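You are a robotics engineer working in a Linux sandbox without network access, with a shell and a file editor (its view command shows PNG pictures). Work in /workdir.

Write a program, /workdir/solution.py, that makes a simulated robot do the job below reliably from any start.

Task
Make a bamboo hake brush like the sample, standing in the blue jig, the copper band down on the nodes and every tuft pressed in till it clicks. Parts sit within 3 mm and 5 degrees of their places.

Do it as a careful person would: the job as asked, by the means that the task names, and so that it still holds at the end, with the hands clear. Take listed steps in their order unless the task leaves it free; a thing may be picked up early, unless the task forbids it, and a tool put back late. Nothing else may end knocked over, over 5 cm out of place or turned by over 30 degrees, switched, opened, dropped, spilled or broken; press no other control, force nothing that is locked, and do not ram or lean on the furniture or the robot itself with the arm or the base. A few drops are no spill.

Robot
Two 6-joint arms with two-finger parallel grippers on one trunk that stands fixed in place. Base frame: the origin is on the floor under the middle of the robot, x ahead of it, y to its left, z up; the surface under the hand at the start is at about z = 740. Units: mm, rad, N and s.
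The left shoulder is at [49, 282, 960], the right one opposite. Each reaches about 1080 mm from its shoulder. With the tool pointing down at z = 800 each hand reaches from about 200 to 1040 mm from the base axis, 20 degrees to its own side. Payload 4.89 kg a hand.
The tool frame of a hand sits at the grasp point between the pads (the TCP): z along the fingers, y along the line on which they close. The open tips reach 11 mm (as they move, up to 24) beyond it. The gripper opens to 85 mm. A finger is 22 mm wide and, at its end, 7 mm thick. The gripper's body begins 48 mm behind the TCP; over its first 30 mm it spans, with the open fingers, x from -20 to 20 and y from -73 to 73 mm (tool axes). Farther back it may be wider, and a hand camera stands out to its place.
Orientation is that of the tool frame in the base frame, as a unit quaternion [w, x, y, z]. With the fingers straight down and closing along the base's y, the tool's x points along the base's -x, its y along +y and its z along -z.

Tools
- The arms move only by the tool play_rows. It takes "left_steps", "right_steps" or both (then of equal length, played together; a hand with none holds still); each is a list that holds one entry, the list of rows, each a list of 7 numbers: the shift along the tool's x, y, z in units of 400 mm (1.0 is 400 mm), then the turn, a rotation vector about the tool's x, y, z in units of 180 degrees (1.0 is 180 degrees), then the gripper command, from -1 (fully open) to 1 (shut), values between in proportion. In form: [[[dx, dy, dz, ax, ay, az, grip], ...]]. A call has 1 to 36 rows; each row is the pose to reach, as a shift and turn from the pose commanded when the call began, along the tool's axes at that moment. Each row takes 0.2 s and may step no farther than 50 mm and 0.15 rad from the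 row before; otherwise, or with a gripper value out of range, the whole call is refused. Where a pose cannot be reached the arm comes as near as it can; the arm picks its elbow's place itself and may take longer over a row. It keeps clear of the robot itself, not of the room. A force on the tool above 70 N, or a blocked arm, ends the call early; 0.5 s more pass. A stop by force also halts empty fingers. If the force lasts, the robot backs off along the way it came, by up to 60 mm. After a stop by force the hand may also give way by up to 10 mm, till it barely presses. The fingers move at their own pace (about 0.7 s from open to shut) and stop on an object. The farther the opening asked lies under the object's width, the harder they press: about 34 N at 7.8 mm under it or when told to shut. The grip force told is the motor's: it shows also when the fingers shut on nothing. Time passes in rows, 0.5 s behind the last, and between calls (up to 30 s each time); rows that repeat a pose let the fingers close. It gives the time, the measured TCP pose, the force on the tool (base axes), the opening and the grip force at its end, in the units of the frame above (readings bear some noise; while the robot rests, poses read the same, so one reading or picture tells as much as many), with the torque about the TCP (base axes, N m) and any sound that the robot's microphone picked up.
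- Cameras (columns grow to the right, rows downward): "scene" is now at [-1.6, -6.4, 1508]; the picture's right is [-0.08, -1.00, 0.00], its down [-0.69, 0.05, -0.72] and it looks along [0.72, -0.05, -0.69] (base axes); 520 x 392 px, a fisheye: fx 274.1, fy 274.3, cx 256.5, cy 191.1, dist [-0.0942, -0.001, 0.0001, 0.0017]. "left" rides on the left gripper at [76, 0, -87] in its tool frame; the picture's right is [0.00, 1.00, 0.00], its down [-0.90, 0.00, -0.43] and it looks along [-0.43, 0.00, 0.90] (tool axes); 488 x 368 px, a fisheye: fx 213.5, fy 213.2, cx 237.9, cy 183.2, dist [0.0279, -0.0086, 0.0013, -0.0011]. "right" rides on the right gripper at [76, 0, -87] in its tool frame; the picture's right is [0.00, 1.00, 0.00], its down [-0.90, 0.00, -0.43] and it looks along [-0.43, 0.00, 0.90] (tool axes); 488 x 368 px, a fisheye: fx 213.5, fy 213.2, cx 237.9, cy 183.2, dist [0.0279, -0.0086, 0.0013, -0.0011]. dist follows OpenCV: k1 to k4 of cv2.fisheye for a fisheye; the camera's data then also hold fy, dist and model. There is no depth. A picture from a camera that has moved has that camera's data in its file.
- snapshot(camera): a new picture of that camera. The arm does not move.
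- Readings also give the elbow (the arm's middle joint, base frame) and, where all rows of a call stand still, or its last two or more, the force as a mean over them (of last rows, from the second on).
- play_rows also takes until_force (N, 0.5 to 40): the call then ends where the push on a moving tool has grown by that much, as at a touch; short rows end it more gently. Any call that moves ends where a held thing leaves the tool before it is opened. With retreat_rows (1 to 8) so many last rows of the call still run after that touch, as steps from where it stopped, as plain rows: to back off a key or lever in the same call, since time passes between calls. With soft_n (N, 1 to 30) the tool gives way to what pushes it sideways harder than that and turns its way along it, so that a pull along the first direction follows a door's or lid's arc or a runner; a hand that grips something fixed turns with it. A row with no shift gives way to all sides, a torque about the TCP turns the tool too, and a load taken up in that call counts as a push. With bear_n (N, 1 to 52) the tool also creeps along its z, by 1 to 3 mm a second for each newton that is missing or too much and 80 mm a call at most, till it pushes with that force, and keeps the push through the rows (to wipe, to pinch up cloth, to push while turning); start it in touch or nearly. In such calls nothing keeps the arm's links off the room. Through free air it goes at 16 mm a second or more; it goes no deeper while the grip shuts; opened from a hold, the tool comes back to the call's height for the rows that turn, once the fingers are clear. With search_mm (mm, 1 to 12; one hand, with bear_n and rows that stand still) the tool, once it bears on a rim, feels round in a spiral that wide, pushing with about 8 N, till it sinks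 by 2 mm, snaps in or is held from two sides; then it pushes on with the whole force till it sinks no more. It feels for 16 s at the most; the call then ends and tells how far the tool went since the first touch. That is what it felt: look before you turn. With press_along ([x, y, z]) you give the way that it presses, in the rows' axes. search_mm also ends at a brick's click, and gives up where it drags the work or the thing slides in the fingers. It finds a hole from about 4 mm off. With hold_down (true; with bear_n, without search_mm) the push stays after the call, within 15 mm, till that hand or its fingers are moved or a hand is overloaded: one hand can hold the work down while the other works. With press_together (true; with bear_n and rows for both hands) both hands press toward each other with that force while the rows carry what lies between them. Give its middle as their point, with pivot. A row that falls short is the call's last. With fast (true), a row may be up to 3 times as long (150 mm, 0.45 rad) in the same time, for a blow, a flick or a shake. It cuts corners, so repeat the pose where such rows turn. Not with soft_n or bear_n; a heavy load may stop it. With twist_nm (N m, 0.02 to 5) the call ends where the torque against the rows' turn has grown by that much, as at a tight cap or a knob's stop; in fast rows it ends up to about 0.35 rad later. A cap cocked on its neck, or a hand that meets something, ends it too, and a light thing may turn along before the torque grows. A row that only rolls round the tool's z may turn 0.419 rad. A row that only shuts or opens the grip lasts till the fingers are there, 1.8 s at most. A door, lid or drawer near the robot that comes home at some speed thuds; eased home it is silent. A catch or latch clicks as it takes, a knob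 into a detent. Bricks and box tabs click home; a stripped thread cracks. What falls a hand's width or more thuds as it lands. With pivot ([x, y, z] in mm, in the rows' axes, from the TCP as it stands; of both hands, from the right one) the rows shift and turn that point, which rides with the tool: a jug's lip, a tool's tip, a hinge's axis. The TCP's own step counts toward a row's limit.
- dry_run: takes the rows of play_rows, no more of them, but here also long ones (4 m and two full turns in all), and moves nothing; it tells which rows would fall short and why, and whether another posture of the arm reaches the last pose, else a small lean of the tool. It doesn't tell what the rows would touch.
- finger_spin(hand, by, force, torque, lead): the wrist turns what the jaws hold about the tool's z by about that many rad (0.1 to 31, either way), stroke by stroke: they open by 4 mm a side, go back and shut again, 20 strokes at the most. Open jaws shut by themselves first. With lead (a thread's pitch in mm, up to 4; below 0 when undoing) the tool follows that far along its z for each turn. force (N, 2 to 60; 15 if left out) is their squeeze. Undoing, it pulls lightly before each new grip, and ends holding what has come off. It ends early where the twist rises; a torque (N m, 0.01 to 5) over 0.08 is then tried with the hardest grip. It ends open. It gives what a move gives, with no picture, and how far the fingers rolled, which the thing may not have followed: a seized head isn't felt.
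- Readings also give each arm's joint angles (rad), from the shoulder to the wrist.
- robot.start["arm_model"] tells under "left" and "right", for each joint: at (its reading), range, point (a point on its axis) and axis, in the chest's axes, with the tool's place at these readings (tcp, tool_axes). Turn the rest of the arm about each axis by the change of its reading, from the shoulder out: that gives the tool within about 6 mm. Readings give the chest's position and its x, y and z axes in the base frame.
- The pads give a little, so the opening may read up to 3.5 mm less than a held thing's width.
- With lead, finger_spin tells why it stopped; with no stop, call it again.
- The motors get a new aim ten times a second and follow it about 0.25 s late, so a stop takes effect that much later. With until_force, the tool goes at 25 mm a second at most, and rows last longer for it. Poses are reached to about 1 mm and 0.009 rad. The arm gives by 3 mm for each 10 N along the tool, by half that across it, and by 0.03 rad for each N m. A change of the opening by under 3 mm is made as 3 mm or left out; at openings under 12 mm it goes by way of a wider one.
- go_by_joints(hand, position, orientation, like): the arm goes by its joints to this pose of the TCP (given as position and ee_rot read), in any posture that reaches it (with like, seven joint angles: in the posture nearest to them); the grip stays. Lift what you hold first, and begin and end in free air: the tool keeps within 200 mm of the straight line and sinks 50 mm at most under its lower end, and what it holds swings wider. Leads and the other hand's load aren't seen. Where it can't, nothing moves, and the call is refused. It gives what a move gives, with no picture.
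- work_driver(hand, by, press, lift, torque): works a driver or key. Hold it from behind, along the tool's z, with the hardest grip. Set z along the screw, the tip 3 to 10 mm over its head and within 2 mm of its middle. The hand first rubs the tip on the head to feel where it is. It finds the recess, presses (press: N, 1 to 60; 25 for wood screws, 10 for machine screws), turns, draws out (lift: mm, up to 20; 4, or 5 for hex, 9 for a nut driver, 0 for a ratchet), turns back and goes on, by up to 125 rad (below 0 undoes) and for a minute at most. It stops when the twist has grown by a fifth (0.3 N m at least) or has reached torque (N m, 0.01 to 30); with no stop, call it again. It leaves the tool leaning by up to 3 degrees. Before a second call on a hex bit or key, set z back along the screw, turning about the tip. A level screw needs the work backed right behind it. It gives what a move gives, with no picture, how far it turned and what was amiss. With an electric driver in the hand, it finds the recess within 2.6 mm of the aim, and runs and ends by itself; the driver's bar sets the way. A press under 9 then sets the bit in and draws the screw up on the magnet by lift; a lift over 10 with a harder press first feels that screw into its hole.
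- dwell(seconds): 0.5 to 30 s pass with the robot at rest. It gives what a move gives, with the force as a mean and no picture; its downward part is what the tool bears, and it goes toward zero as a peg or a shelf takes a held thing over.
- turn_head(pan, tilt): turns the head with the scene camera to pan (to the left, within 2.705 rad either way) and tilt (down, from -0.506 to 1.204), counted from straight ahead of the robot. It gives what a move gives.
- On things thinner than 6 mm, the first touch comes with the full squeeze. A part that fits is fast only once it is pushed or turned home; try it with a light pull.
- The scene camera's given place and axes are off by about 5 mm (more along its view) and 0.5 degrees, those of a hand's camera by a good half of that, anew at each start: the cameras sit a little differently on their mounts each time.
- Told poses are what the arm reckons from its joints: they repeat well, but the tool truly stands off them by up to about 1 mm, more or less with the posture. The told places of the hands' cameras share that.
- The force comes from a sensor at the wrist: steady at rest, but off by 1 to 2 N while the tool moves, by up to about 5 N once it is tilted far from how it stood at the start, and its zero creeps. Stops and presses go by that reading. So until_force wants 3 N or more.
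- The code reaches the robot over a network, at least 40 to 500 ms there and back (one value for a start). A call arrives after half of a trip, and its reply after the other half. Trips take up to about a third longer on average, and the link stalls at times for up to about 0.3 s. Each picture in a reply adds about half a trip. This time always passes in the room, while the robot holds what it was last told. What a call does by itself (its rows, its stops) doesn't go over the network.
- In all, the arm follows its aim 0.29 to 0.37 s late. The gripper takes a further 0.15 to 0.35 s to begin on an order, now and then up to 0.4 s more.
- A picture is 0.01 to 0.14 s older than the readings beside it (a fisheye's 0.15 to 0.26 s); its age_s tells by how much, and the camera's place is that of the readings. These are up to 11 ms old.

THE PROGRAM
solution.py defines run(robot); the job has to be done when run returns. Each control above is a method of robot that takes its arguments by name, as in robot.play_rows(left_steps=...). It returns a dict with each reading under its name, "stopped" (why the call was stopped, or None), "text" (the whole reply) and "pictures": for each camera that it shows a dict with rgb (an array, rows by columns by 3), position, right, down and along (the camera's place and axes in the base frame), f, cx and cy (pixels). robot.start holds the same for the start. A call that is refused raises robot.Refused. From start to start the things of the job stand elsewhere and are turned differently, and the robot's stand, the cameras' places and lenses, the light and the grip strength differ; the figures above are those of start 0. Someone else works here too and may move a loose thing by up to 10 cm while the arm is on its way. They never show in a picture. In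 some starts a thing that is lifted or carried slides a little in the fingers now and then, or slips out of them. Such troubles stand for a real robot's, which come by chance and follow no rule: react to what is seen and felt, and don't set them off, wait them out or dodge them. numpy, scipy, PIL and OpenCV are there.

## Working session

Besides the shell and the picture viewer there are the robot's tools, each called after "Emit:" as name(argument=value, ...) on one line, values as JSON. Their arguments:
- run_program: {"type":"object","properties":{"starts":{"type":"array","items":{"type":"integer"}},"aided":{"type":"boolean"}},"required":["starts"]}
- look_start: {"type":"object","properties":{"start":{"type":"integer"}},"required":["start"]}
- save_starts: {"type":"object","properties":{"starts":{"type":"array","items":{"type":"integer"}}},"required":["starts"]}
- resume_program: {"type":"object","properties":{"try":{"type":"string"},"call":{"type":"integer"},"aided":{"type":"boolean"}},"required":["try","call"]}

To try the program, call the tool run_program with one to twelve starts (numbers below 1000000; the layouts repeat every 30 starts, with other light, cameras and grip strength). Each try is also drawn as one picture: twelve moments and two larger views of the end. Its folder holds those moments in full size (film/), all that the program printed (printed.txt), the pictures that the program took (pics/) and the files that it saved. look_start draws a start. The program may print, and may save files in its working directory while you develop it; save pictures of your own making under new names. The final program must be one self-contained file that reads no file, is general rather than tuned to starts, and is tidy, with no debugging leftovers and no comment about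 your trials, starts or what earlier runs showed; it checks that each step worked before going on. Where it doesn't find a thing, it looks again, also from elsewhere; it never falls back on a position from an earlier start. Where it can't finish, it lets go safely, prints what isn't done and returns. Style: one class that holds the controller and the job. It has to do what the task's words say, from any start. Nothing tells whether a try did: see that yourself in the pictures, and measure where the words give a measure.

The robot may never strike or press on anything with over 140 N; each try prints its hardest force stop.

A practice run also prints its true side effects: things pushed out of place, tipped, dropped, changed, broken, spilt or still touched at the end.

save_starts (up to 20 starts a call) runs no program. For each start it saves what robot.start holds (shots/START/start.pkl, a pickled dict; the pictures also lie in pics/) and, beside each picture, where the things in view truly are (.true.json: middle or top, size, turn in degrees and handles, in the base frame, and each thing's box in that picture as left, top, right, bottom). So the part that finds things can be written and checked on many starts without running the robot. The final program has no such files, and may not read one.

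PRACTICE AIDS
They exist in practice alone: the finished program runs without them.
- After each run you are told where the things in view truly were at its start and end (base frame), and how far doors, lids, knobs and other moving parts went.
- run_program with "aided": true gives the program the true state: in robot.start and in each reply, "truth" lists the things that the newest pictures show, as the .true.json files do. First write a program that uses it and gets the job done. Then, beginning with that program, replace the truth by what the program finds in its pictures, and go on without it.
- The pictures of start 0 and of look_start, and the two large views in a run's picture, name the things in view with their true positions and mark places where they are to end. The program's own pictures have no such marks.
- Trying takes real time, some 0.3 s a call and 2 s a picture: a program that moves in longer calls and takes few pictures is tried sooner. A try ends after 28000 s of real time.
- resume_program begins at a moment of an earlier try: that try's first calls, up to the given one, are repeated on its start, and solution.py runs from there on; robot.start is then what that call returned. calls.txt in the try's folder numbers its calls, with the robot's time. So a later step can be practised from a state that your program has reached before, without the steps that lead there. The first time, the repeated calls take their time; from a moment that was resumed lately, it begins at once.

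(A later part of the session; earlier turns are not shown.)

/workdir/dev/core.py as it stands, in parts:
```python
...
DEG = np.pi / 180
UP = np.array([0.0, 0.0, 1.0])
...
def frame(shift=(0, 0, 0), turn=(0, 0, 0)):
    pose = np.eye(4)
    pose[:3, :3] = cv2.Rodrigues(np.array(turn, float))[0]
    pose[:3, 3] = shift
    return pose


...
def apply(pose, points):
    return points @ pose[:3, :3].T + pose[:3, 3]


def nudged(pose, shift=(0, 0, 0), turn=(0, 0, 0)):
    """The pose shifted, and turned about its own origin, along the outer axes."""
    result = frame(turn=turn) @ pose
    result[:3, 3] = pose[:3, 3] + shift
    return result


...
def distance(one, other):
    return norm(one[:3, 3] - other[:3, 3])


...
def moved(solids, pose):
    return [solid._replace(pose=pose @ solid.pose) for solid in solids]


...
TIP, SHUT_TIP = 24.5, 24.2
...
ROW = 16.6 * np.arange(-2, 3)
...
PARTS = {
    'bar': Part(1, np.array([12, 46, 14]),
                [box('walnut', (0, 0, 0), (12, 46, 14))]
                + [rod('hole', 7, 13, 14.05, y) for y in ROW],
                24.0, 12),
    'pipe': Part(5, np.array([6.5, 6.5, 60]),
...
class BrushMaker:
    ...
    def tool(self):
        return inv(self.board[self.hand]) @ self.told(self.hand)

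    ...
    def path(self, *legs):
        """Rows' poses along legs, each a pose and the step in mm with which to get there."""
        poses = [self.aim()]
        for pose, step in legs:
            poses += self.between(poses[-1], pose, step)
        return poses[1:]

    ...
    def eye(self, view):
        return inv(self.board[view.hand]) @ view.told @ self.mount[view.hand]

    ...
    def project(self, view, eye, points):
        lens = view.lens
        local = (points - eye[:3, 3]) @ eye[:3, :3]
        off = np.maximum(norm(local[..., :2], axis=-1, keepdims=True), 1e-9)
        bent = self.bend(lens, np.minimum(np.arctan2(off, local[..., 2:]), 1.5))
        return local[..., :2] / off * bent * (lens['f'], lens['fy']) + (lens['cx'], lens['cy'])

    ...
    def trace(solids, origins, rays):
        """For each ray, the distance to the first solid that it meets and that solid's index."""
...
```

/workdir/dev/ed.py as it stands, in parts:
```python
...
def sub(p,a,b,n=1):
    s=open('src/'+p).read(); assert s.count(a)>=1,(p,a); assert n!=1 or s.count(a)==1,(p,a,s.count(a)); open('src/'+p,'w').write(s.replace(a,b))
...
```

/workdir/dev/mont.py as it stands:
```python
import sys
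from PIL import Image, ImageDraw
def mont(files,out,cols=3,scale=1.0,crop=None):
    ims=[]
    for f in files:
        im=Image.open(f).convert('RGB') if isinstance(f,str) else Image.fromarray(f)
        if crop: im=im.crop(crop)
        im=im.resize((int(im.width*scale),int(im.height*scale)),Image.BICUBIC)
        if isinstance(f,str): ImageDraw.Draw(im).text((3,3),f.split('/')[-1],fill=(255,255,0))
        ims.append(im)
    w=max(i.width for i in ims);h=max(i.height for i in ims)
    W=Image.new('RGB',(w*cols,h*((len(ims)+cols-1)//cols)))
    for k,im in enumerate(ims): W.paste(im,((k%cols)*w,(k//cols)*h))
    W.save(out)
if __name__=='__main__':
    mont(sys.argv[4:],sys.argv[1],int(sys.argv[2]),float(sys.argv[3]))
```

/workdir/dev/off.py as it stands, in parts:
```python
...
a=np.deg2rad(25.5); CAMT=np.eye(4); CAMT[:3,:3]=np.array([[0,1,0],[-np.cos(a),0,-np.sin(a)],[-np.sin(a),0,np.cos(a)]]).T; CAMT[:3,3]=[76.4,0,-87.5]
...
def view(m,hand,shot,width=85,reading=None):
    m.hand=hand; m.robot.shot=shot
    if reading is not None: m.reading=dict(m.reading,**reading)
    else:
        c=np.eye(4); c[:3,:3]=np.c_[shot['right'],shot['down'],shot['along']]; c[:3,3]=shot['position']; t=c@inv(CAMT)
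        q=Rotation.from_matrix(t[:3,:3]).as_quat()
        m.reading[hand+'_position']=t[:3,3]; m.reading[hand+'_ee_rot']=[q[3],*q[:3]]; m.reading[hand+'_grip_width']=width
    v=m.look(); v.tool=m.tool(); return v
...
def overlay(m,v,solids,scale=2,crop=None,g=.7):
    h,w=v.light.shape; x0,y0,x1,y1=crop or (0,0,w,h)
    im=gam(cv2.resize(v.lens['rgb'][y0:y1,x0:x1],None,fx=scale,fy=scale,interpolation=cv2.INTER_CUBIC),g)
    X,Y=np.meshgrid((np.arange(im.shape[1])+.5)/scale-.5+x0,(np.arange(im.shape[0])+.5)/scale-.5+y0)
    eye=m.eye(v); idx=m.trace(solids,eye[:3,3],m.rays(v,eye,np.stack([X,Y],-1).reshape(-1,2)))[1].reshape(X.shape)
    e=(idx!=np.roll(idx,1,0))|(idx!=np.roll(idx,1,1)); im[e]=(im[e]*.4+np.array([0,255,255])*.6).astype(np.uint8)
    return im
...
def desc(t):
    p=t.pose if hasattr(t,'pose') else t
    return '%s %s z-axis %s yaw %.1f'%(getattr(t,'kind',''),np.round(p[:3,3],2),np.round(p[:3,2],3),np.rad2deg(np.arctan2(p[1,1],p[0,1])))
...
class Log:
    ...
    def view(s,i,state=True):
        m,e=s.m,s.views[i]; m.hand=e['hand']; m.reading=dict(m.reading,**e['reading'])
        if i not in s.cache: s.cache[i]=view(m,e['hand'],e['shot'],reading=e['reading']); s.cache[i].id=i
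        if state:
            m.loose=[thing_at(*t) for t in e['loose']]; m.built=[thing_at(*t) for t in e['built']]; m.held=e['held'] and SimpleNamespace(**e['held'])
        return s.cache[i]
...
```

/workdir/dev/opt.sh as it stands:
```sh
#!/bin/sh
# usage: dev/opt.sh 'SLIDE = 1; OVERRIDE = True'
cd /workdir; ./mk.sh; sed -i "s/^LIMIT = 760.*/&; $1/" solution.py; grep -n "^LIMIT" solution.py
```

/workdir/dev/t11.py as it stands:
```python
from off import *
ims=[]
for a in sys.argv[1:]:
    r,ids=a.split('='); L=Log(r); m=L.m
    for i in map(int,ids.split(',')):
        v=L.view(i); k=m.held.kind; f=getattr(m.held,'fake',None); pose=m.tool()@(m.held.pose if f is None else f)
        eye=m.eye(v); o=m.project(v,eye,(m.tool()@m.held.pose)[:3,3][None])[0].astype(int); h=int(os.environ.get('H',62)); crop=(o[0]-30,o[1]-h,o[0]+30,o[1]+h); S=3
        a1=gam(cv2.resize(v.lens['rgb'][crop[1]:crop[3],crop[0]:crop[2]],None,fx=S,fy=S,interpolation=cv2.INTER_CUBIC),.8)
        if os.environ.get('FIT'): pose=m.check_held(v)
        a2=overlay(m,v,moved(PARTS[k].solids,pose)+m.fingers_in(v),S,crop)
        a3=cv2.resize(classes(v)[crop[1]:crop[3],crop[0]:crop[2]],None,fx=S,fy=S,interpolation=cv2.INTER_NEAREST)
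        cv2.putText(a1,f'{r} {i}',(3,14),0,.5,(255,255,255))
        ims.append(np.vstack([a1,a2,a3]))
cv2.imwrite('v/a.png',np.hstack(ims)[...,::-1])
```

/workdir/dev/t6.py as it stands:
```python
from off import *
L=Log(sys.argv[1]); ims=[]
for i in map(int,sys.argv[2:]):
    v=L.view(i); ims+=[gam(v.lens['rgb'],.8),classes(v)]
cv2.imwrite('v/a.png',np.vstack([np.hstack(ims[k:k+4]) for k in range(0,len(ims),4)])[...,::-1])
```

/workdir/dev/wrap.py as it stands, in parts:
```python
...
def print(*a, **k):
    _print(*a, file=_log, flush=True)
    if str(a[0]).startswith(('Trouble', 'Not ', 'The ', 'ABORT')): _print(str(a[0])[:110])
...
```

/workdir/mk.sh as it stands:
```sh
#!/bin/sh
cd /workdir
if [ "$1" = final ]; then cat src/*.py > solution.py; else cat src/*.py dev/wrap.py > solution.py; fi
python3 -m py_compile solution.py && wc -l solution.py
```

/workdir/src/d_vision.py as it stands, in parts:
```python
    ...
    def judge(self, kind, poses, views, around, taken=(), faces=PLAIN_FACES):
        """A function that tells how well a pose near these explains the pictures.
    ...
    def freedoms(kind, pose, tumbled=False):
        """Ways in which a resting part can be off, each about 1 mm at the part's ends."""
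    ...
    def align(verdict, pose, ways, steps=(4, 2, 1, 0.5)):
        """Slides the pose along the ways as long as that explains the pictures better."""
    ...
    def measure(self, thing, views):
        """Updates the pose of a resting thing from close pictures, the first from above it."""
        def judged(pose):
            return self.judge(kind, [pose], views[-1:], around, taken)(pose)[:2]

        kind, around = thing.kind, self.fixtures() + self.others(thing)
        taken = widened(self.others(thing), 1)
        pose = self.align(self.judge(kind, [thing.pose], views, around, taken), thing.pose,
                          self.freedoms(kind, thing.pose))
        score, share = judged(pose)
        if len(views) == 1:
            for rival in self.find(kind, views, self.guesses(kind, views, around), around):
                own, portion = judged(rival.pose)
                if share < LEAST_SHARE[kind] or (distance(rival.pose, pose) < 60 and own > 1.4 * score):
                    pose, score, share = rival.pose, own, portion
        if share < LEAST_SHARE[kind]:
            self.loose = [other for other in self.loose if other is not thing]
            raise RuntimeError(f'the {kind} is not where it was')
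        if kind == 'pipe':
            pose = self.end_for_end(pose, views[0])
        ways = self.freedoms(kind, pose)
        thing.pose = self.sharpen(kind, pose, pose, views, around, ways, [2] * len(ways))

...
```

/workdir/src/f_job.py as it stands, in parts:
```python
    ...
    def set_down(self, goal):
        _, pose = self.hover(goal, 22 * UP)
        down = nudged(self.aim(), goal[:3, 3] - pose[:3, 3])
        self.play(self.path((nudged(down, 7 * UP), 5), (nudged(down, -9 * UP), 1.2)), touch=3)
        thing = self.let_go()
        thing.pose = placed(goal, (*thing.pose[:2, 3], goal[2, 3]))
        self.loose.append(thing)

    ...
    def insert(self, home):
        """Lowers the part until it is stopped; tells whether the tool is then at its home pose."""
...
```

```bash
cd /workdir; export OMP_NUM_THREADS=1 OPENBLAS_NUM_THREADS=1; sed -n 275,298p src/d_vision.py; grep -n "held\|CHOOSE\|Trouble\|let go\|touch" runs/016_start139/log.txt | head -40; H=75 FIT=1 python3 dev/t11.py 16:139=21,22,23
```

```text
        for _ in range(2):
            matches = [(view, self.match_edges(view, kind, pose, around)) for view in views]
            pose = model(views[0], self.solve(model, matches, spreads, 0.3))[1]
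        return pose

    def end_for_end(self, pose, view):
        """A pipe's pose, reversed if need be: its open end has a dark bore and the node near it."""
        def light(points):
            pixels = self.project(view, self.eye(view), points)
            return map_coordinates(view.light, pixels.T[::-1], order=1, mode='nearest')

        middle, axis = pose[:3, 3], pose[:3, 2]
        if abs(axis[2]) > 0.7:
            ring = (middle + 60 * UP) + CORNERS[::2] * (3.9, 3.9, 0)
            bore = np.median(light(ring)) - light(middle[None] + 60 * UP)[0] > 0.22
            right = bore == (axis[2] > 0)
        else:
            lines = [light(middle + 6.5 * UP + np.outer(node + np.arange(-4, 4.1, 0.5), axis))
                     for node in (NODE, -NODE)]
            dips = [(line[0] + line[-1]) / 2 - line.min() for line in lines]
            right = dips[0] > dips[1]
        return pose if right else pose @ frame(turn=(np.pi, 0, 0))

16:  74.5 #35 CHOOSE bar [ 29.65 144.93  14.  ] z[0. 0. 1.] y95.0 left head -85 pitch 35 open 40.0 to [100. 210.  14.] z[-0. -0.  1.] y45.0 head -135 pitch 35 cpu 0.0
20:Trouble: the part slipped out of the fingers.
34: 109.0 #48 CHOOSE bar [ 30.11 144.22  14.  ] z[0. 0. 1.] y96.2 left head -84 pitch 20 open 40.0 to [100. 210.  14.] z[-0. -0.  1.] y45.0 head -135 pitch 20 cpu 0.0
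37: 113.9 #50 CHOOSE bar [ 78.4  196.48  14.  ] z[0. 0. 1.] y97.2 left head -83 pitch -0 open 40.0 final cpu 0.0
41: 127.3 #58   held 21 SLID shift [2.74 0.03 5.86] turn [ 0.   10.59  0.  ] w 24.0 
42: 130.3 #60   held 22 SLID shift [-1.4  -0.01 20.66] turn [ -0.   -16.04   0.  ] w 24.0 
43: 133.5 #62   held 23 SLID shift [10.25 -0.01  2.15] turn [ 0.   16.03  0.  ] w 24.0 
44:Trouble: the bar has slid in the fingers and needs a new grip.
45: 137.0 #64   held 24 SLID shift [-0.13 -0.   -0.01] turn [ 0. -0.  0.] w 24.0 
46: 141.6 #65     touch 3 False tool [100.33  -1.57  61.1 ] F [-0.3  0.3 -0.4] 
47: 144.4 #67   let go [100.2   -0.22   5.16] z[ 0. -0.  1.] y89.7  real 267
48: 144.4 #67 CHOOSE bar [100.2   -0.22  14.  ] z[0. 0. 1.] y90.0 right head -90 pitch -0 open 40.0 final cpu 0.0
51: 153.9 #70 CHOOSE bar [100.21   5.97  14.  ] z[0. 0. 1.] y90.0 right head -90 pitch -0 open 40.0 final cpu 0.0
55: 165.2 #78   held 28  shift [-0.1   0.13  0.05] turn [ 0.    0.02 -0.  ] w 24.0 
57: 169.8 #79     touch 4 True tool [-0.09  0.1   0.15] F [0.  0.5 1.3] 
58: 172.4 #81   let go [ 0.13  0.18 28.15] z[-0. -0.  1.] y89.7  real 322
60: 175.3 #83 CHOOSE pipe [-39. 148.  64.] z[0. 0. 1.] y90.0 left head -90 pitch -0 open 28.8 final cpu 0.2
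64: 192.3 #92   held 32  shift [ 0.07 -0.1   0.03] turn [-0.    0.02  0.  ] w 12.8 
66: 197.6 #93     touch 4 True tool [-0.31  0.05 -0.43] F [0.2 0.5 0. ] 
67: 200.2 #95   let go [  0.23 -32.82  77.57] z[0.   0.01 1.  ] y89.8  real 371
68: 200.2 #95 CHOOSE pipe [-39. 196.  64.] z[0. 0. 1.] y90.0 left head -90 pitch -0 open 28.8 final cpu 0.2
72: 213.0 #103   held 35  shift [ 0.01 -0.01 -0.02] turn [-0.    0.03 -0.  ] w 12.8 
74: 218.0 #104     touch 4 True tool [-0.5  -0.58  0.42] F [0.5 0.2 0.3] 
75: 220.7 #106   let go [ -0.05 -16.79  78.42] z[0.   0.01 1.  ] y89.8  real 414
76: 220.7 #106 CHOOSE pipe [-40. 244.  64.] z[0. 0. 1.] y90.0 left head -90 pitch -0 open 28.8 final cpu 0.1
80: 234.1 #114   held 38  shift [-0.   -0.02 -0.03] turn [-0.    0.03 -0.  ] w 12.8 
82: 239.3 #115     touch 4 True tool [-0.45 -0.02  0.13] F [-0.5  0.   0.3] 
83: 241.9 #117   let go [-0.06  0.15 78.13] z[0. 0. 1.] y89.8  real 453
84: 241.9 #117 CHOOSE pipe [-40. 292.  64.] z[0. 0. 1.] y90.0 left head -90 pitch -0 open 28.8 final cpu 0.1
88: 255.4 #125   held 41  shift [ 0.02  0.01 -0.01] turn [-0.    0.03 -0.  ] w 12.8 
90: 260.9 #126     touch 4 True tool [-0.48  0.12 -0.09] F [-0.1 -0.3  1.5] 
91: 263.7 #128   let go [-0.42 16.61 77.91] z[0.   0.01 1.  ] y89.8  real 495
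92: 263.7 #128 CHOOSE pipe [-40. 339.  64.] z[0. 0. 1.] y90.0 left head -90 pitch -0 open 28.8 final cpu 0.0
96: 277.6 #136   held 44  shift [-0.01 -0.01 -0.04] turn [-0.    0.03  0.  ] w 12.8 
98: 283.0 #137     touch 4 True tool [-0.71 -0.18  0.34] F [ 0.7 -0.5  0.4] 
99: 285.8 #139   let go [-0.73 32.63 78.34] z[0.   0.01 1.  ] y89.8  real 531
105: 288.9 #141 CHOOSE band [121.56 128.19   7.5 ] z[0. 0. 1.] y90.0 left head -90 pitch -0 open 39.0 final cpu 0.0
109: 302.8 #149   held 48  shift [ 0.08 -0.2   0.  ] turn [-0.   -0.02 -0.  ] w 22.8 
110: 308.9 #150     touch 4 True tool [-0.07  0.45 -0.  ] F [-0.2 -0.2  1. ] 
111: 311.8 #152   let go [-0.26  0.79 96.49] z[0.   0.01 1.  ] y89.9  real 571
```

View /workdir/v/a.png

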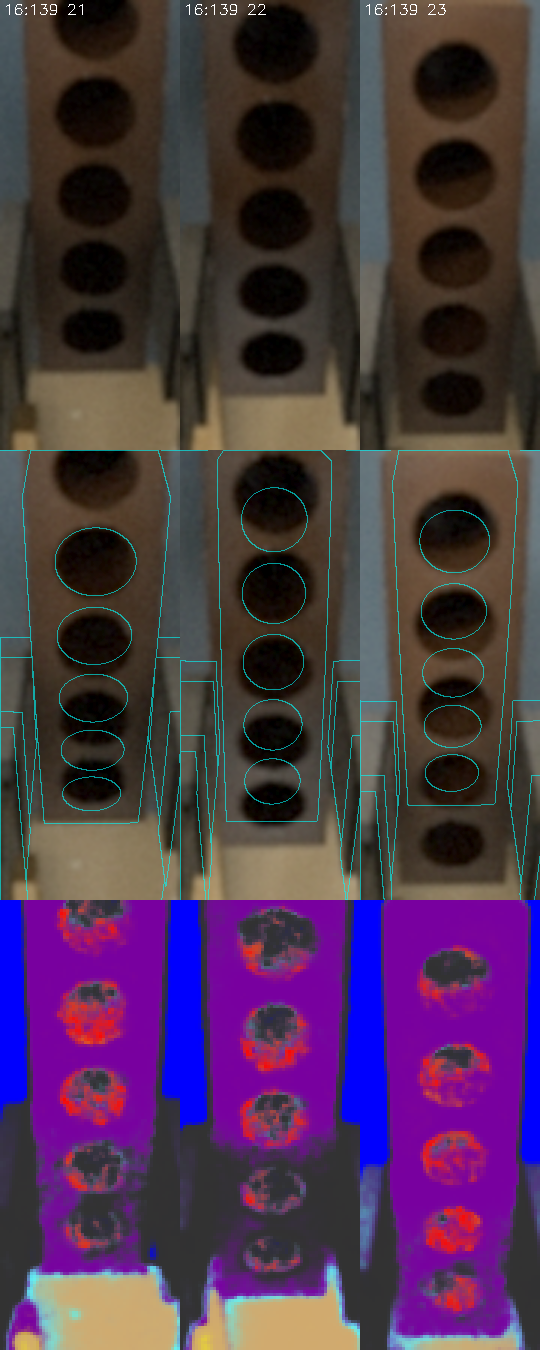

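```bash
cd /workdir; export OMP_NUM_THREADS=1 OPENBLAS_NUM_THREADS=1; sed -n 14,57p runs/016_start139/log.txt; cat dev/off.py; cat dev/t8.py; python3 dev/t6.py 16:139 17 18 19 20 21 22
```

```text
         tuft [-105.36  -59.27   24.5 ] z[0. 0. 1.] y90.0 
         tuft [ -40.59 -412.3    24.5 ] z[0. 0. 1.] y90.0 
  74.5 #35 CHOOSE bar [ 29.65 144.93  14.  ] z[0. 0. 1.] y95.0 left head -85 pitch 35 open 40.0 to [100. 210.  14.] z[-0. -0.  1.] y45.0 head -135 pitch 35 cpu 0.0
  87.8 #38   measure [14] moved [-0.5   0.59  0.  ] [ 29.15 145.52  14.  ] z[0. 0. 1.] y95.6 
  92.3 #40   measure [14, 15] moved [-0.02  0.06  0.  ] [ 29.13 145.58  14.  ] z[0. 0. 1.] y95.6 
  96.3 #42   picked True w 24.0 27.7 
Trouble: the part slipped out of the fingers.
 109.0 #48 stock True views [16, 17] cpu 0.9
         tuft [ -41.  -196.    31.5] z[0. 0. 1.] y90.0 
         tuft [ -40.  -341.    31.5] z[0. 0. 1.] y90.0 
         tuft [-69.1  -62.94  24.5 ] z[0. 0. 1.] y90.0 
         tuft [-105.36  -59.27   24.5 ] z[0. 0. 1.] y90.0 
         tuft [ -40.59 -412.3    24.5 ] z[0. 0. 1.] y90.0 
         band [121.56 128.19   7.5 ] z[0. 0. 1.] y90.0 
         pipe [-39. 148.  64.] z[0. 0. 1.] y90.0 
         pipe [-39. 196.  64.] z[0. 0. 1.] y90.0 
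         pipe [-40. 339.  64.] z[0. 0. 1.] y90.0 
         pipe [-40. 292.  64.] z[0. 0. 1.] y90.0 
         pipe [-40. 244.  64.] z[0. 0. 1.] y90.0 
         bar [ 30.11 144.22  14.  ] z[0. 0. 1.] y96.2 
 109.0 #48 CHOOSE bar [ 30.11 144.22  14.  ] z[0. 0. 1.] y96.2 left head -84 pitch 20 open 40.0 to [100. 210.  14.] z[-0. -0.  1.] y45.0 head -135 pitch 20 cpu 0.0
 113.9 #50   measure [18] moved [48.29 52.26  0.  ] [ 78.4  196.48  14.  ] z[0. 0. 1.] y97.2 
 113.9 #50   picked False w 45.2 0.0 
 113.9 #50 CHOOSE bar [ 78.4  196.48  14.  ] z[0. 0. 1.] y97.2 left head -83 pitch -0 open 40.0 final cpu 0.0
 116.6 #52   measure [19] moved [0.3  0.12 0.  ] [ 78.7 196.6  14. ] z[0. 0. 1.] y94.6 
 120.0 #54   measure [19, 20] moved [0.01 0.02 0.  ] [ 78.71 196.62  14.  ] z[0. 0. 1.] y94.2 
 124.2 #56   picked True w 24.0 27.7 
 127.3 #58   held 21 SLID shift [2.74 0.03 5.86] turn [ 0.   10.59  0.  ] w 24.0 
 130.3 #60   held 22 SLID shift [-1.4  -0.01 20.66] turn [ -0.   -16.04   0.  ] w 24.0 
 133.5 #62   held 23 SLID shift [10.25 -0.01  2.15] turn [ 0.   16.03  0.  ] w 24.0 
Trouble: the bar has slid in the fingers and needs a new grip.
 137.0 #64   held 24 SLID shift [-0.13 -0.   -0.01] turn [ 0. -0.  0.] w 24.0 
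 141.6 #65     touch 3 False tool [100.33  -1.57  61.1 ] F [-0.3  0.3 -0.4] 
 144.4 #67   let go [100.2   -0.22   5.16] z[ 0. -0.  1.] y89.7  real 267
 144.4 #67 CHOOSE bar [100.2   -0.22  14.  ] z[0. 0. 1.] y90.0 right head -90 pitch -0 open 40.0 final cpu 0.0
 153.9 #70   measure [25] moved [0.01 6.19 0.  ] [100.21   5.97  14.  ] z[0. 0. 1.] y90.0 
 153.9 #70   picked False w 45.2 0.0 
 153.9 #70 CHOOSE bar [100.21   5.97  14.  ] z[0. 0. 1.] y90.0 right head -90 pitch -0 open 40.0 final cpu 0.0
 155.5 #72   measure [26] moved [0.1 0.1 0. ] [100.31   6.06  14.  ] z[0. 0. 1.] y90.0 
 158.7 #74   measure [26, 27] moved [ 0.06 -0.23  0.  ] [100.37   5.84  14.  ] z[0. 0. 1.] y90.0 
 162.4 #76   picked True w 24.0 27.7 
 165.2 #78   held 28  shift [-0.1   0.13  0.05] turn [ 0.    0.02 -0.  ] w 24.0 
 165.2 #78   remeasure 28 jig share 0.93 top [ 0.22  0.12 26.  ] moved [0.22 0.12 0.  ] 
 169.8 #79     touch 4 True tool [-0.09  0.1   0.15] F [0.  0.5 1.3] 
import sys,pickle,json,time,os; sys.path.insert(0,'dev')
import numpy as np, cv2
src=''.join(open('src/'+f).read() for f in sorted(os.listdir('src')) if f.endswith('.py'))
open('dev/core.py','w').write(src)
from core import *
from cam import loadpic, gam
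from mont import mont
np.set_printoptions(suppress=True,precision=2,linewidth=200)
a=np.deg2rad(25.5); CAMT=np.eye(4); CAMT[:3,:3]=np.array([[0,1,0],[-np.cos(a),0,-np.sin(a)],[-np.sin(a),0,np.cos(a)]]).T; CAMT[:3,3]=[76.4,0,-87.5]
class Fake:
    def __init__(s): s.start=pickle.load(open('shots/0/start.pkl','rb')); s.shot=None
    def snapshot(s,camera): return {'pictures':{camera:s.shot}}
def maker():
    m=BrushMaker(Fake()); m.reading=dict(m.reading); m.unexplored=[]; return m
def view(m,hand,shot,width=85,reading=None):
    m.hand=hand; m.robot.shot=shot
    if reading is not None: m.reading=dict(m.reading,**reading)
    else:
        c=np.eye(4); c[:3,:3]=np.c_[shot['right'],shot['down'],shot['along']]; c[:3,3]=shot['position']; t=c@inv(CAMT)
        q=Rotation.from_matrix(t[:3,:3]).as_quat()
        m.reading[hand+'_position']=t[:3,3]; m.reading[hand+'_ee_rot']=[q[3],*q[:3]]; m.reading[hand+'_grip_width']=width
    v=m.look(); v.tool=m.tool(); return v
def start0():
    m=maker()
    m.board={'left':frame((649.9,-15,749)),'right':frame((650.8,-14.6,749))}
    M0={'left':[5.0,-0.73,1.3,0.06,0.1,0.1],'right':[-0.8,0,-4.45,-0.2,-0.23,-0.5]}
    m.mount={h:frame(M0[h][:3],np.array(M0[h][3:])/100) for h in M0}
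    return m
def old(m,run,name,width=85):
    return view(m,name.split('_')[1],loadpic(f'runs/00{run}_start0/pics/{name}.png'),width)
def overlay(m,v,solids,scale=2,crop=None,g=.7):
    h,w=v.light.shape; x0,y0,x1,y1=crop or (0,0,w,h)
    im=gam(cv2.resize(v.lens['rgb'][y0:y1,x0:x1],None,fx=scale,fy=scale,interpolation=cv2.INTER_CUBIC),g)
    X,Y=np.meshgrid((np.arange(im.shape[1])+.5)/scale-.5+x0,(np.arange(im.shape[0])+.5)/scale-.5+y0)
    eye=m.eye(v); idx=m.trace(solids,eye[:3,3],m.rays(v,eye,np.stack([X,Y],-1).reshape(-1,2)))[1].reshape(X.shape)
    e=(idx!=np.roll(idx,1,0))|(idx!=np.roll(idx,1,1)); im[e]=(im[e]*.4+np.array([0,255,255])*.6).astype(np.uint8)
    return im
PAL={'wood':(210,170,110),'table':(130,160,130),'iron':(0,0,255),'walnut':(120,0,160),'copper':(255,120,0),'bamboo':(255,255,0),'red':(255,0,0),'hair':(255,255,255),'hand':(50,50,50),'tip':(-255,0,0)}
def classes(v):
    return np.clip(sum(v.chance[k][...,None]*np.array(PAL[k]) for k in PAL),0,255).astype(np.uint8)
def desc(t):
    p=t.pose if hasattr(t,'pose') else t
    return '%s %s z-axis %s yaw %.1f'%(getattr(t,'kind',''),np.round(p[:3,3],2),np.round(p[:3,2],3),np.rad2deg(np.arctan2(p[1,1],p[0,1])))
import glob
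KIND={'walnut butt bar':'bar','bamboo pipe':'pipe','copper band':'band','goat hair tuft':'tuft'}
class Log:
    def __init__(s,run):
        r,_,st=str(run).partition(':'); s.dir=glob.glob('runs/%03d_start%s'%(int(r),st or '*'))[0]; d=pickle.load(open(s.dir+'/log.pkl','rb')); s.__dict__.update(d)
        s.m=maker(); s.m.board=dict(s.board); s.m.mount=dict(s.mount); s.cache={}
    def view(s,i,state=True):
        m,e=s.m,s.views[i]; m.hand=e['hand']; m.reading=dict(m.reading,**e['reading'])
        if i not in s.cache: s.cache[i]=view(m,e['hand'],e['shot'],reading=e['reading']); s.cache[i].id=i
        if state:
            m.loose=[thing_at(*t) for t in e['loose']]; m.built=[thing_at(*t) for t in e['built']]; m.held=e['held'] and SimpleNamespace(**e['held'])
        return s.cache[i]
def edges(m,v,kind,pose,around,scale=5,pad=14,g=.7,size=None):
    eye=m.eye(v); o=m.project(v,eye,apply(pose,CORNERS*PARTS[kind].half)); c=(o.min(0)+o.max(0))/2
    hw=np.array(size)/2 if size else (o.max(0)-o.min(0))/2+pad
    x0,y0=np.maximum(c-hw,0).astype(int); x1,y1=np.minimum((x0,y0)+2*hw,v.light.shape[::-1]).astype(int)
    im=gam(cv2.resize(v.lens['rgb'][y0:y1,x0:x1],None,fx=scale,fy=scale,interpolation=cv2.INTER_CUBIC),g).copy()
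    P,px,n,w=m.match_edges(v,kind,pose,around); pr=m.project(v,eye,apply(pose,P))
    f=lambda p:tuple(np.int32(np.round(((p-(x0,y0))+.5)*scale-.5)).tolist())
    for a,b in zip(pr,px): cv2.line(im,f(a),f(b),(255,0,0),1); cv2.circle(im,f(a),1,(0,255,255),-1)
    cv2.putText(im,str(getattr(v,'id','')),(3,14),0,.5,(255,255,255))
    return im
from off import *
from multiprocessing import Pool
def one(d):
    run='%d:%s'%(int(d[5:8]),d.split('start')[1]); L=Log(run); m=L.m; last=None; out=[]
    for e in L.views:
        if e['by']!='hover': last=None; continue
        if last: continue
        last=1
        if (run=='14:25' and e['id']>60) or (run=='13:13' and e['id']>25) or e['held']['kind'] not in sys.argv[1]: continue
        v=L.view(e['id']); p0=m.held.pose.copy(); k=m.held.kind; f=getattr(m.held,'fake',None); slid=f is not None
        if run=='13:13' and e['id']==25: f=nudged(p0,(4.8,0,13.4),(0,7*DEG,0)); slid=True
        if f is None: f=p0
        if abs(m.tool()[2,0])>.1 and k=='tuft' and slid: continue
        m.held.slid=False; foot=lambda p:apply(p,-PARTS[k].half[2]*UP); t=time.process_time(); m.check_held(v); q=m.held.pose
        out.append((run,e['id'],k,slid,(f-p0)[2,3],turn_of(f@inv(p0))[1]/DEG,foot(q)-foot(f),turn_of(q@inv(f))[1]/DEG,m.held.slid*1,time.process_time()-t))
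    return out
if __name__=='__main__':
    R=sum(Pool(2).map(one,sorted(sum([glob.glob('runs/%03d_start*'%int(a)) for a in sys.argv[2:]],[]))),[]); pickle.dump(R,open('dev/t8.pkl','wb'))
    for k in PARTS:
      for slid in (False,True):
        r=[x for x in R if x[2]==k and x[3]==slid]
        if not r: continue
        E=np.array([[*x[6],x[7]] for x in r]); bad=[x for x in r if abs(x[6][0])>1.5 or abs(x[6][2])>2.5 or abs(x[7])>3]
        print(k,'slid' if slid else 'firm',len(r),'med',np.median(E,0),'mad',np.median(abs(E),0),'p90',np.percentile(abs(E),90,axis=0),'bad',len(bad),'cpu %.2f'%np.mean([x[9] for x in r]))
        for x in bad[:int(os.environ.get('N',0))]: print('    %s %d dz %.1f sw %.1f'%(x[0],x[1],x[4],x[5]),x[6],'%.1f'%x[7],np.round(x[8],2))
```

View /workdir/v/a.png

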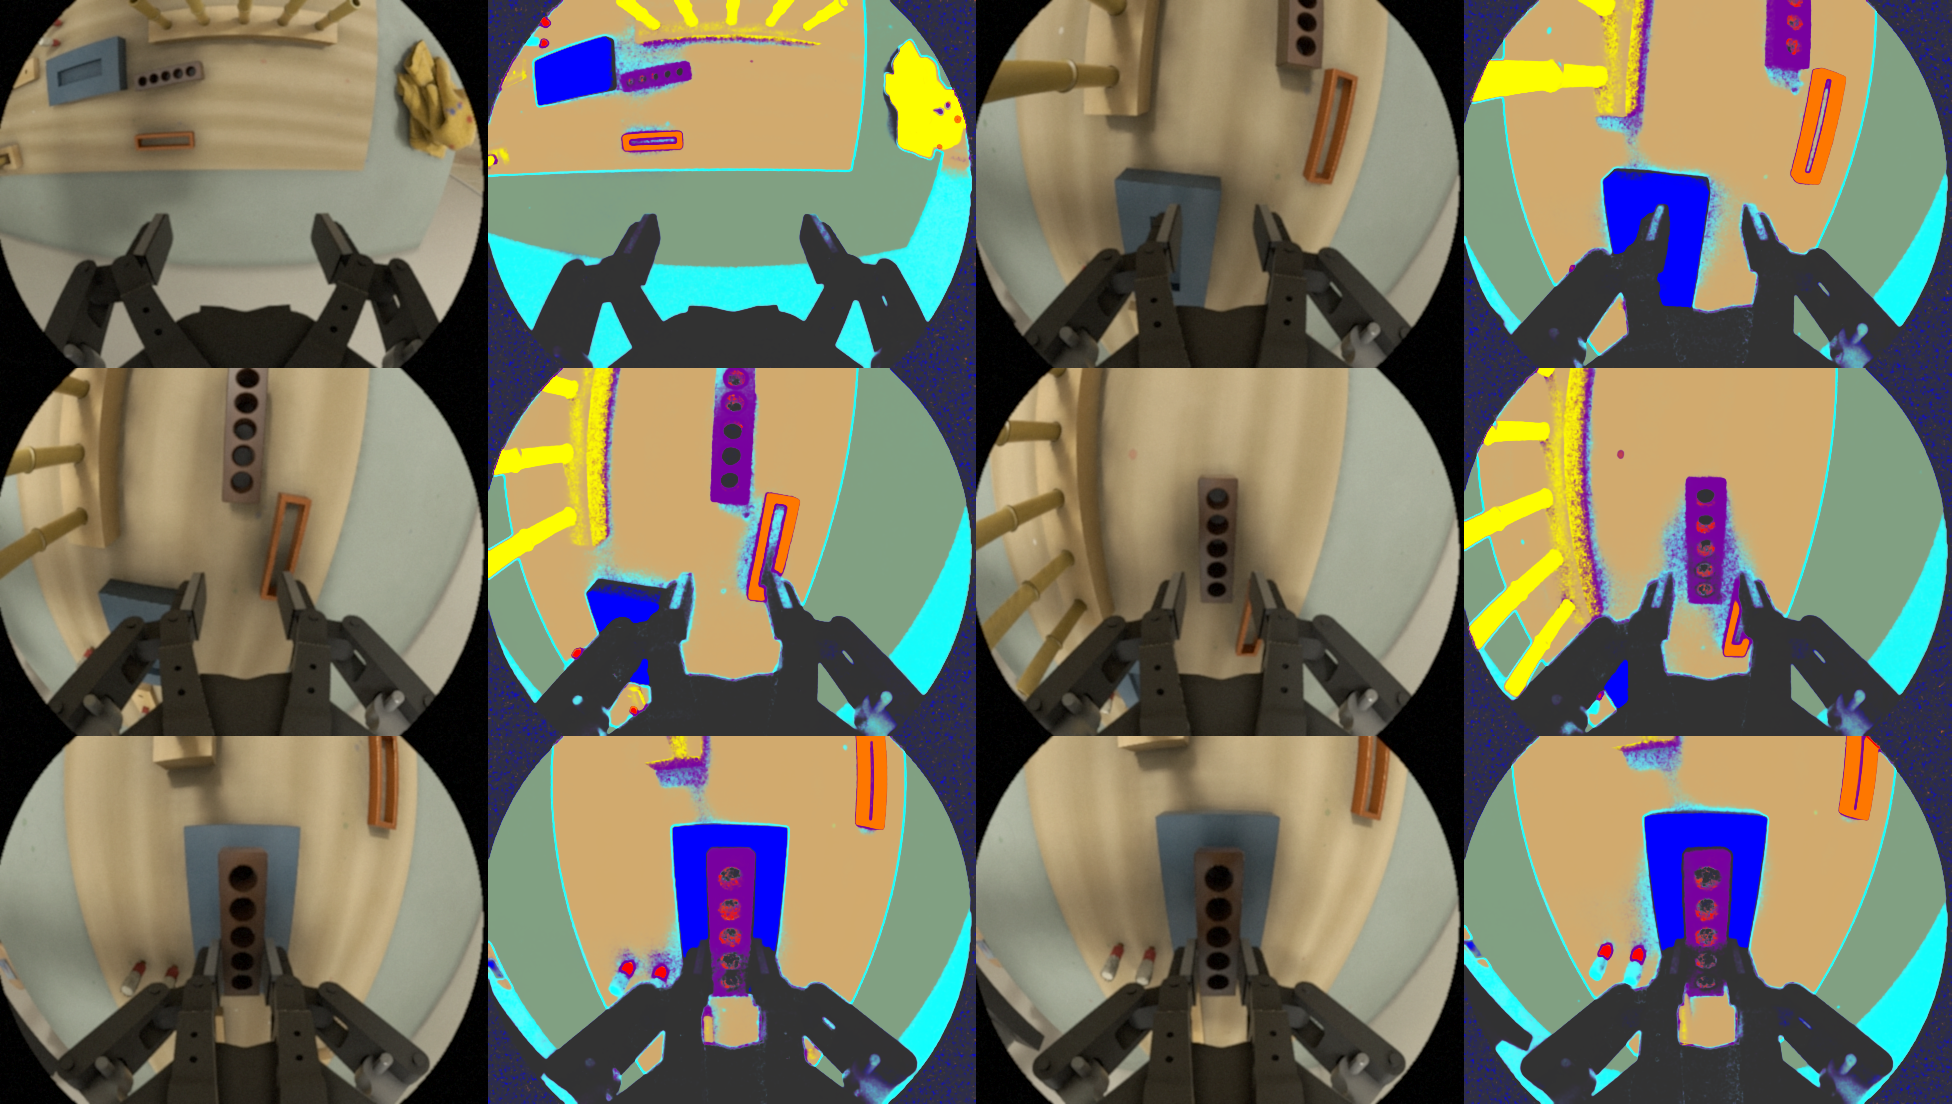

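```bash
cd /workdir; export OMP_NUM_THREADS=1 OPENBLAS_NUM_THREADS=1; cat > dev/t30.py <<'E'
from off import *
L=Log('16:139'); m=L.m
ev=[e for e in L.events if e[0]=='measure' and 20 in e[4]][0]
v=L.view(20); ims=[overlay(m,v,moved(PARTS['bar'].solids,ev[3]),3,(190,80,290,270))]
p0=L.views[21]['held']['pose']
print(p0)
for i in (21,22,23,24,28):
    v=L.view(i); tool=m.tool(); exp=tool@(p0 if i<28 else m.held.pose); eye=m.eye(v)
    solids=PARTS['bar'].solids; pad=apply(tool,(TIP-10)*UP)
    near, far = m.project(v, eye, apply(tool, np.outer((-5, 115), UP)))
    rows = np.arange(0.15, 0.79, 0.5 / len(v.light)) * len(v.light)
    columns = near[0] + (rows - near[1]) * (far[0] - near[0]) / (far[1] - near[1])
    rays = m.rays(v, eye, np.column_stack([columns, rows]))
    al=lambda values:np.mean([map_coordinates(values, (rows, columns + shift), order=1) for shift in range(-2, 3)], 0)
    chance, light = al(v.chance['walnut']), al(v.light)
    signs={'walnut':2*chance-1,'hole':np.clip(2 * (np.average(light, weights=chance ** 4 + 1e-9) - light) - 0.5, -1, 1)}
    evidence = np.array([signs.get(s.face, 0 * rows) for s in solids] + [0 * rows])
    def slid(x,drop,swing): return frame(pad-drop*UP+x*tool[:3,0], swing*DEG*tool[:3,1])@frame(-pad)@exp
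    def score(o):
        idx=m.trace(moved(solids,slid(*o)),eye[:3,3],rays)[1]; return evidence[idx,range(len(rows))].sum()/2
    R=sorted([(score(o),o) for o in product(range(-24,25,1),range(-6,20,2),range(-16,17,2))],reverse=True)
    print(i,[(round(a,1),o) for a,o in R[:6]],'zero',score((0,0,0)))
    ims.append(overlay(m,v,moved(solids,slid(*R[0][1])),3,(190,90,290,280)))
    if i==21: ims.append(overlay(m,v,moved(solids,exp),3,(190,90,290,280)))
cv2.imwrite('v/a.png',np.hstack(ims)[...,::-1])
E
python3 dev/t30.py
```

```text
[[-0.    1.   -0.   -0.05]
 [ 1.    0.   -0.    0.  ]
 [ 0.   -0.   -1.   26.1 ]
 [ 0.    0.    0.    1.  ]]
21 [(np.float64(130.8), (15, 2, -2)), (np.float64(130.4), (16, 0, 0)), (np.float64(129.7), (15, 2, 0)), (np.float64(127.7), (16, 0, -2)), (np.float64(127.4), (14, 4, -2)), (np.float64(127.2), (14, 4, -4))] zero 64.5057503581047
22 [(np.float64(116.0), (13, 4, -2)), (np.float64(114.6), (13, 4, -4)), (np.float64(114.1), (12, 6, -4)), (np.float64(113.7), (15, 2, -2)), (np.float64(112.7), (14, 2, -2)), (np.float64(112.2), (16, 0, 0))] zero 44.34566867351532
23 [(np.float64(119.8), (15, 4, -2)), (np.float64(119.7), (16, 2, -2)), (np.float64(118.7), (16, 0, 0)), (np.float64(118.1), (16, 2, 0)), (np.float64(117.8), (15, 4, -4)), (np.float64(117.8), (15, 2, -2))] zero 63.837796211242676
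24 [(np.float64(105.8), (13, 4, -4)), (np.float64(105.7), (13, 4, -2)), (np.float64(104.7), (14, 2, -2)), (np.float64(103.5), (14, 2, 0)), (np.float64(102.9), (12, 6, -4)), (np.float64(102.8), (11, 6, -4))] zero 46.62707105278969
28 [(np.float64(109.4), (-1, 2, -2)), (np.float64(109.4), (-1, 2, 0)), (np.float64(109.2), (-2, 4, -2)), (np.float64(109.0), (0, 0, 0)), (np.float64(107.9), (-4, 6, -4)), (np.float64(107.8), (-3, 4, -2))] zero 109.03390073776245
```

View /workdir/v/a.png

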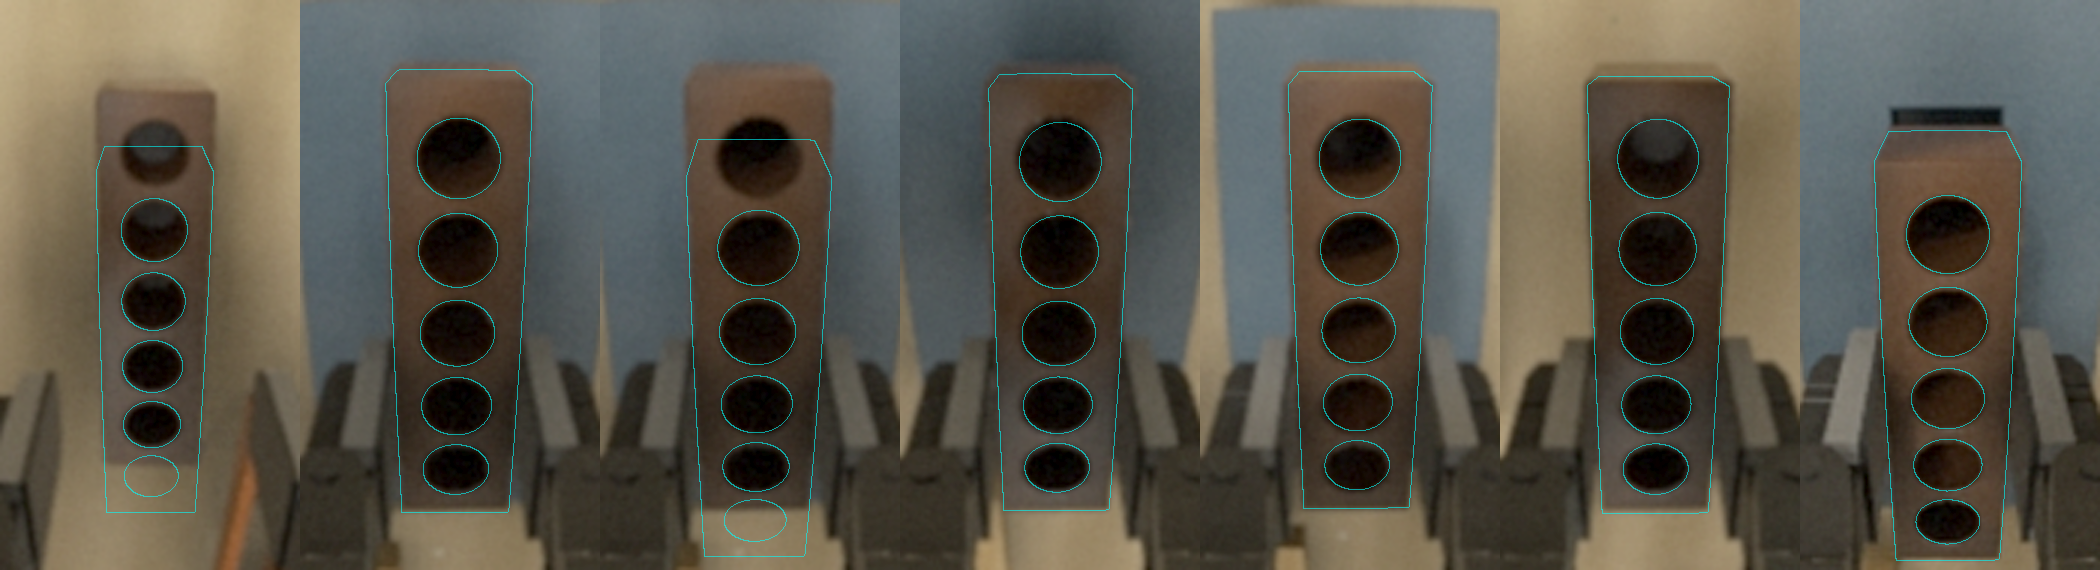

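```bash
cd /workdir; export OMP_NUM_THREADS=1 OPENBLAS_NUM_THREADS=1; cat dev/ed.py dev/t24.py; python3 - <<'E'
import sys; sys.path.insert(0,'dev')
from ed import *
sub('d_vision.py','''        pose = self.align(self.judge(kind, [thing.pose], views, around, taken), thing.pose,
                          self.freedoms(kind, thing.pose))
        score, share = judged(pose)
''','''        # The bar's row of holes also fits fairly well one hole further on.
        starts = [nudged(thing.pose, along * thing.pose[:3, 1] * (1, 1, 0))
                  for along in (ROW[1:4] if kind == 'bar' else [0])]
        verdict = self.judge(kind, starts, views, around, taken)
        pose = max((self.align(verdict, start, self.freedoms(kind, start)) for start in starts),
                   key=lambda option: verdict(option)[0])
        score, share = judged(pose)
''')
sub('f_job.py','(nudged(down, -9 * UP), 1.2)), touch=3)','(nudged(down, -40 * UP), 1.2)), touch=3)')
E
cat > dev/t31.py <<'E'
from off import *
L=Log('16:139'); m=L.m
for e in L.events:
    if e[0]=='measure' and e[1]=='bar':
        vs=[L.view(i) for i in e[4]]; th=min(m.loose,key=lambda t:distance(t.pose,e[2])); th.pose=e[2]; t=time.process_time(); m.measure(th,vs); print(e[4],desc(e[3]),'->',desc(th),time.process_time()-t)
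E
python3 dev/t31.py
```

```text
import re,sys
def sub(p,a,b,n=1):
    s=open('src/'+p).read(); assert s.count(a)>=1,(p,a); assert n!=1 or s.count(a)==1,(p,a,s.count(a)); open('src/'+p,'w').write(s.replace(a,b))
def method(p,name,text):
    s=open('src/'+p).read(); m=re.search(r'(    @staticmethod\n)?    def %s\(.*?\n(?=\n    (?:def |@|# ----)|\n\ndef |\n*\Z)'%name,s,re.S); assert m,name
    open('src/'+p,'w').write(s[:m.start()]+text.strip('\n')+'\n'+s[m.end():] if text else s[:m.start()]+s[m.end()+1:])
from off import *
from multiprocessing import Pool
def one(d):
    run='%d:%s'%(int(d[5:8]),d.split('start')[1]); L=Log(run); m=L.m; rng=np.random.default_rng(0); out=[]; ev=[e for e in L.events if e[0]=='measure']; E=[]
    if run in ('14:21','14:27','14:25','13:0'): ev=ev[:0]
    for e in ev:
        if len(e[4])<2 or e[1] not in sys.argv[1]: continue
        vs=[L.view(i) for i in e[4]]; th=min((t for t in m.loose if t.kind==e[1]),key=lambda t:distance(t.pose,e[2])); a=rng.uniform(0,7)
        th.pose=nudged(e[3],4*np.array([np.cos(a),np.sin(a),0]))
        try: m.measure(th,vs[:1]); d1=distance(th.pose,e[3]); m.measure(th,vs); d2=distance(th.pose,e[3])
        except RuntimeError: d1=d2=99
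        E.append(d2)
        if d1>1.5 or d2>.6: out.append('%s%s %.1f %.1f'%(e[1],e[4],d1,d2))
    return '%s n %d %s'%(run,len(E),out)
if __name__=='__main__':
    print('; '.join(Pool(2).imap(one,sorted(sum([glob.glob('runs/%03d_start*'%int(a)) for a in sys.argv[2:]],[])))))
[14]  [ 29.15 145.52  14.  ] z-axis [0. 0. 1.] yaw 95.6 -> bar [ 29.15 145.5   14.  ] z-axis [0. 0. 1.] yaw 95.6 0.33517125
[14, 15]  [ 29.13 145.58  14.  ] z-axis [0. 0. 1.] yaw 95.6 -> bar [ 29.13 145.59  14.  ] z-axis [0. 0. 1.] yaw 95.6 0.11178168999999993
[18]  [ 78.4  196.48  14.  ] z-axis [0. 0. 1.] yaw 97.2 -> bar [ 78.4  196.48  14.  ] z-axis [0. 0. 1.] yaw 97.2 0.33606203
[19]  [ 78.7 196.6  14. ] z-axis [0. 0. 1.] yaw 94.6 -> bar [ 77.44 213.11  14.  ] z-axis [0. 0. 1.] yaw 94.2 0.40083069000000005
[19, 20]  [ 78.71 196.62  14.  ] z-axis [0. 0. 1.] yaw 94.2 -> bar [ 77.51 213.08  14.  ] z-axis [0. 0. 1.] yaw 94.1 0.09572592000000002
[25]  [100.21   5.97  14.  ] z-axis [0. 0. 1.] yaw 90.0 -> bar [100.21   5.97  14.  ] z-axis [0. 0. 1.] yaw 90.0 0.22039492000000016
[26]  [100.31   6.06  14.  ] z-axis [0. 0. 1.] yaw 90.0 -> bar [100.33   6.05  14.  ] z-axis [0. 0. 1.] yaw 90.0 0.2140741399999997
[26, 27]  [100.37   5.84  14.  ] z-axis [0. 0. 1.] yaw 90.0 -> bar [100.37   5.84  14.  ] z-axis [0. 0. 1.] yaw 90.0 0.10086865000000023
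```

```bash
cd /workdir; dev/opt.sh 'DROP = 0.17; LIMIT = 1300'
```

```text
1572 solution.py
1467:LIMIT = 760; SLIDE = 0; OVERRIDE = False; DROP = 0; DROP = 0.17; LIMIT = 1300
```

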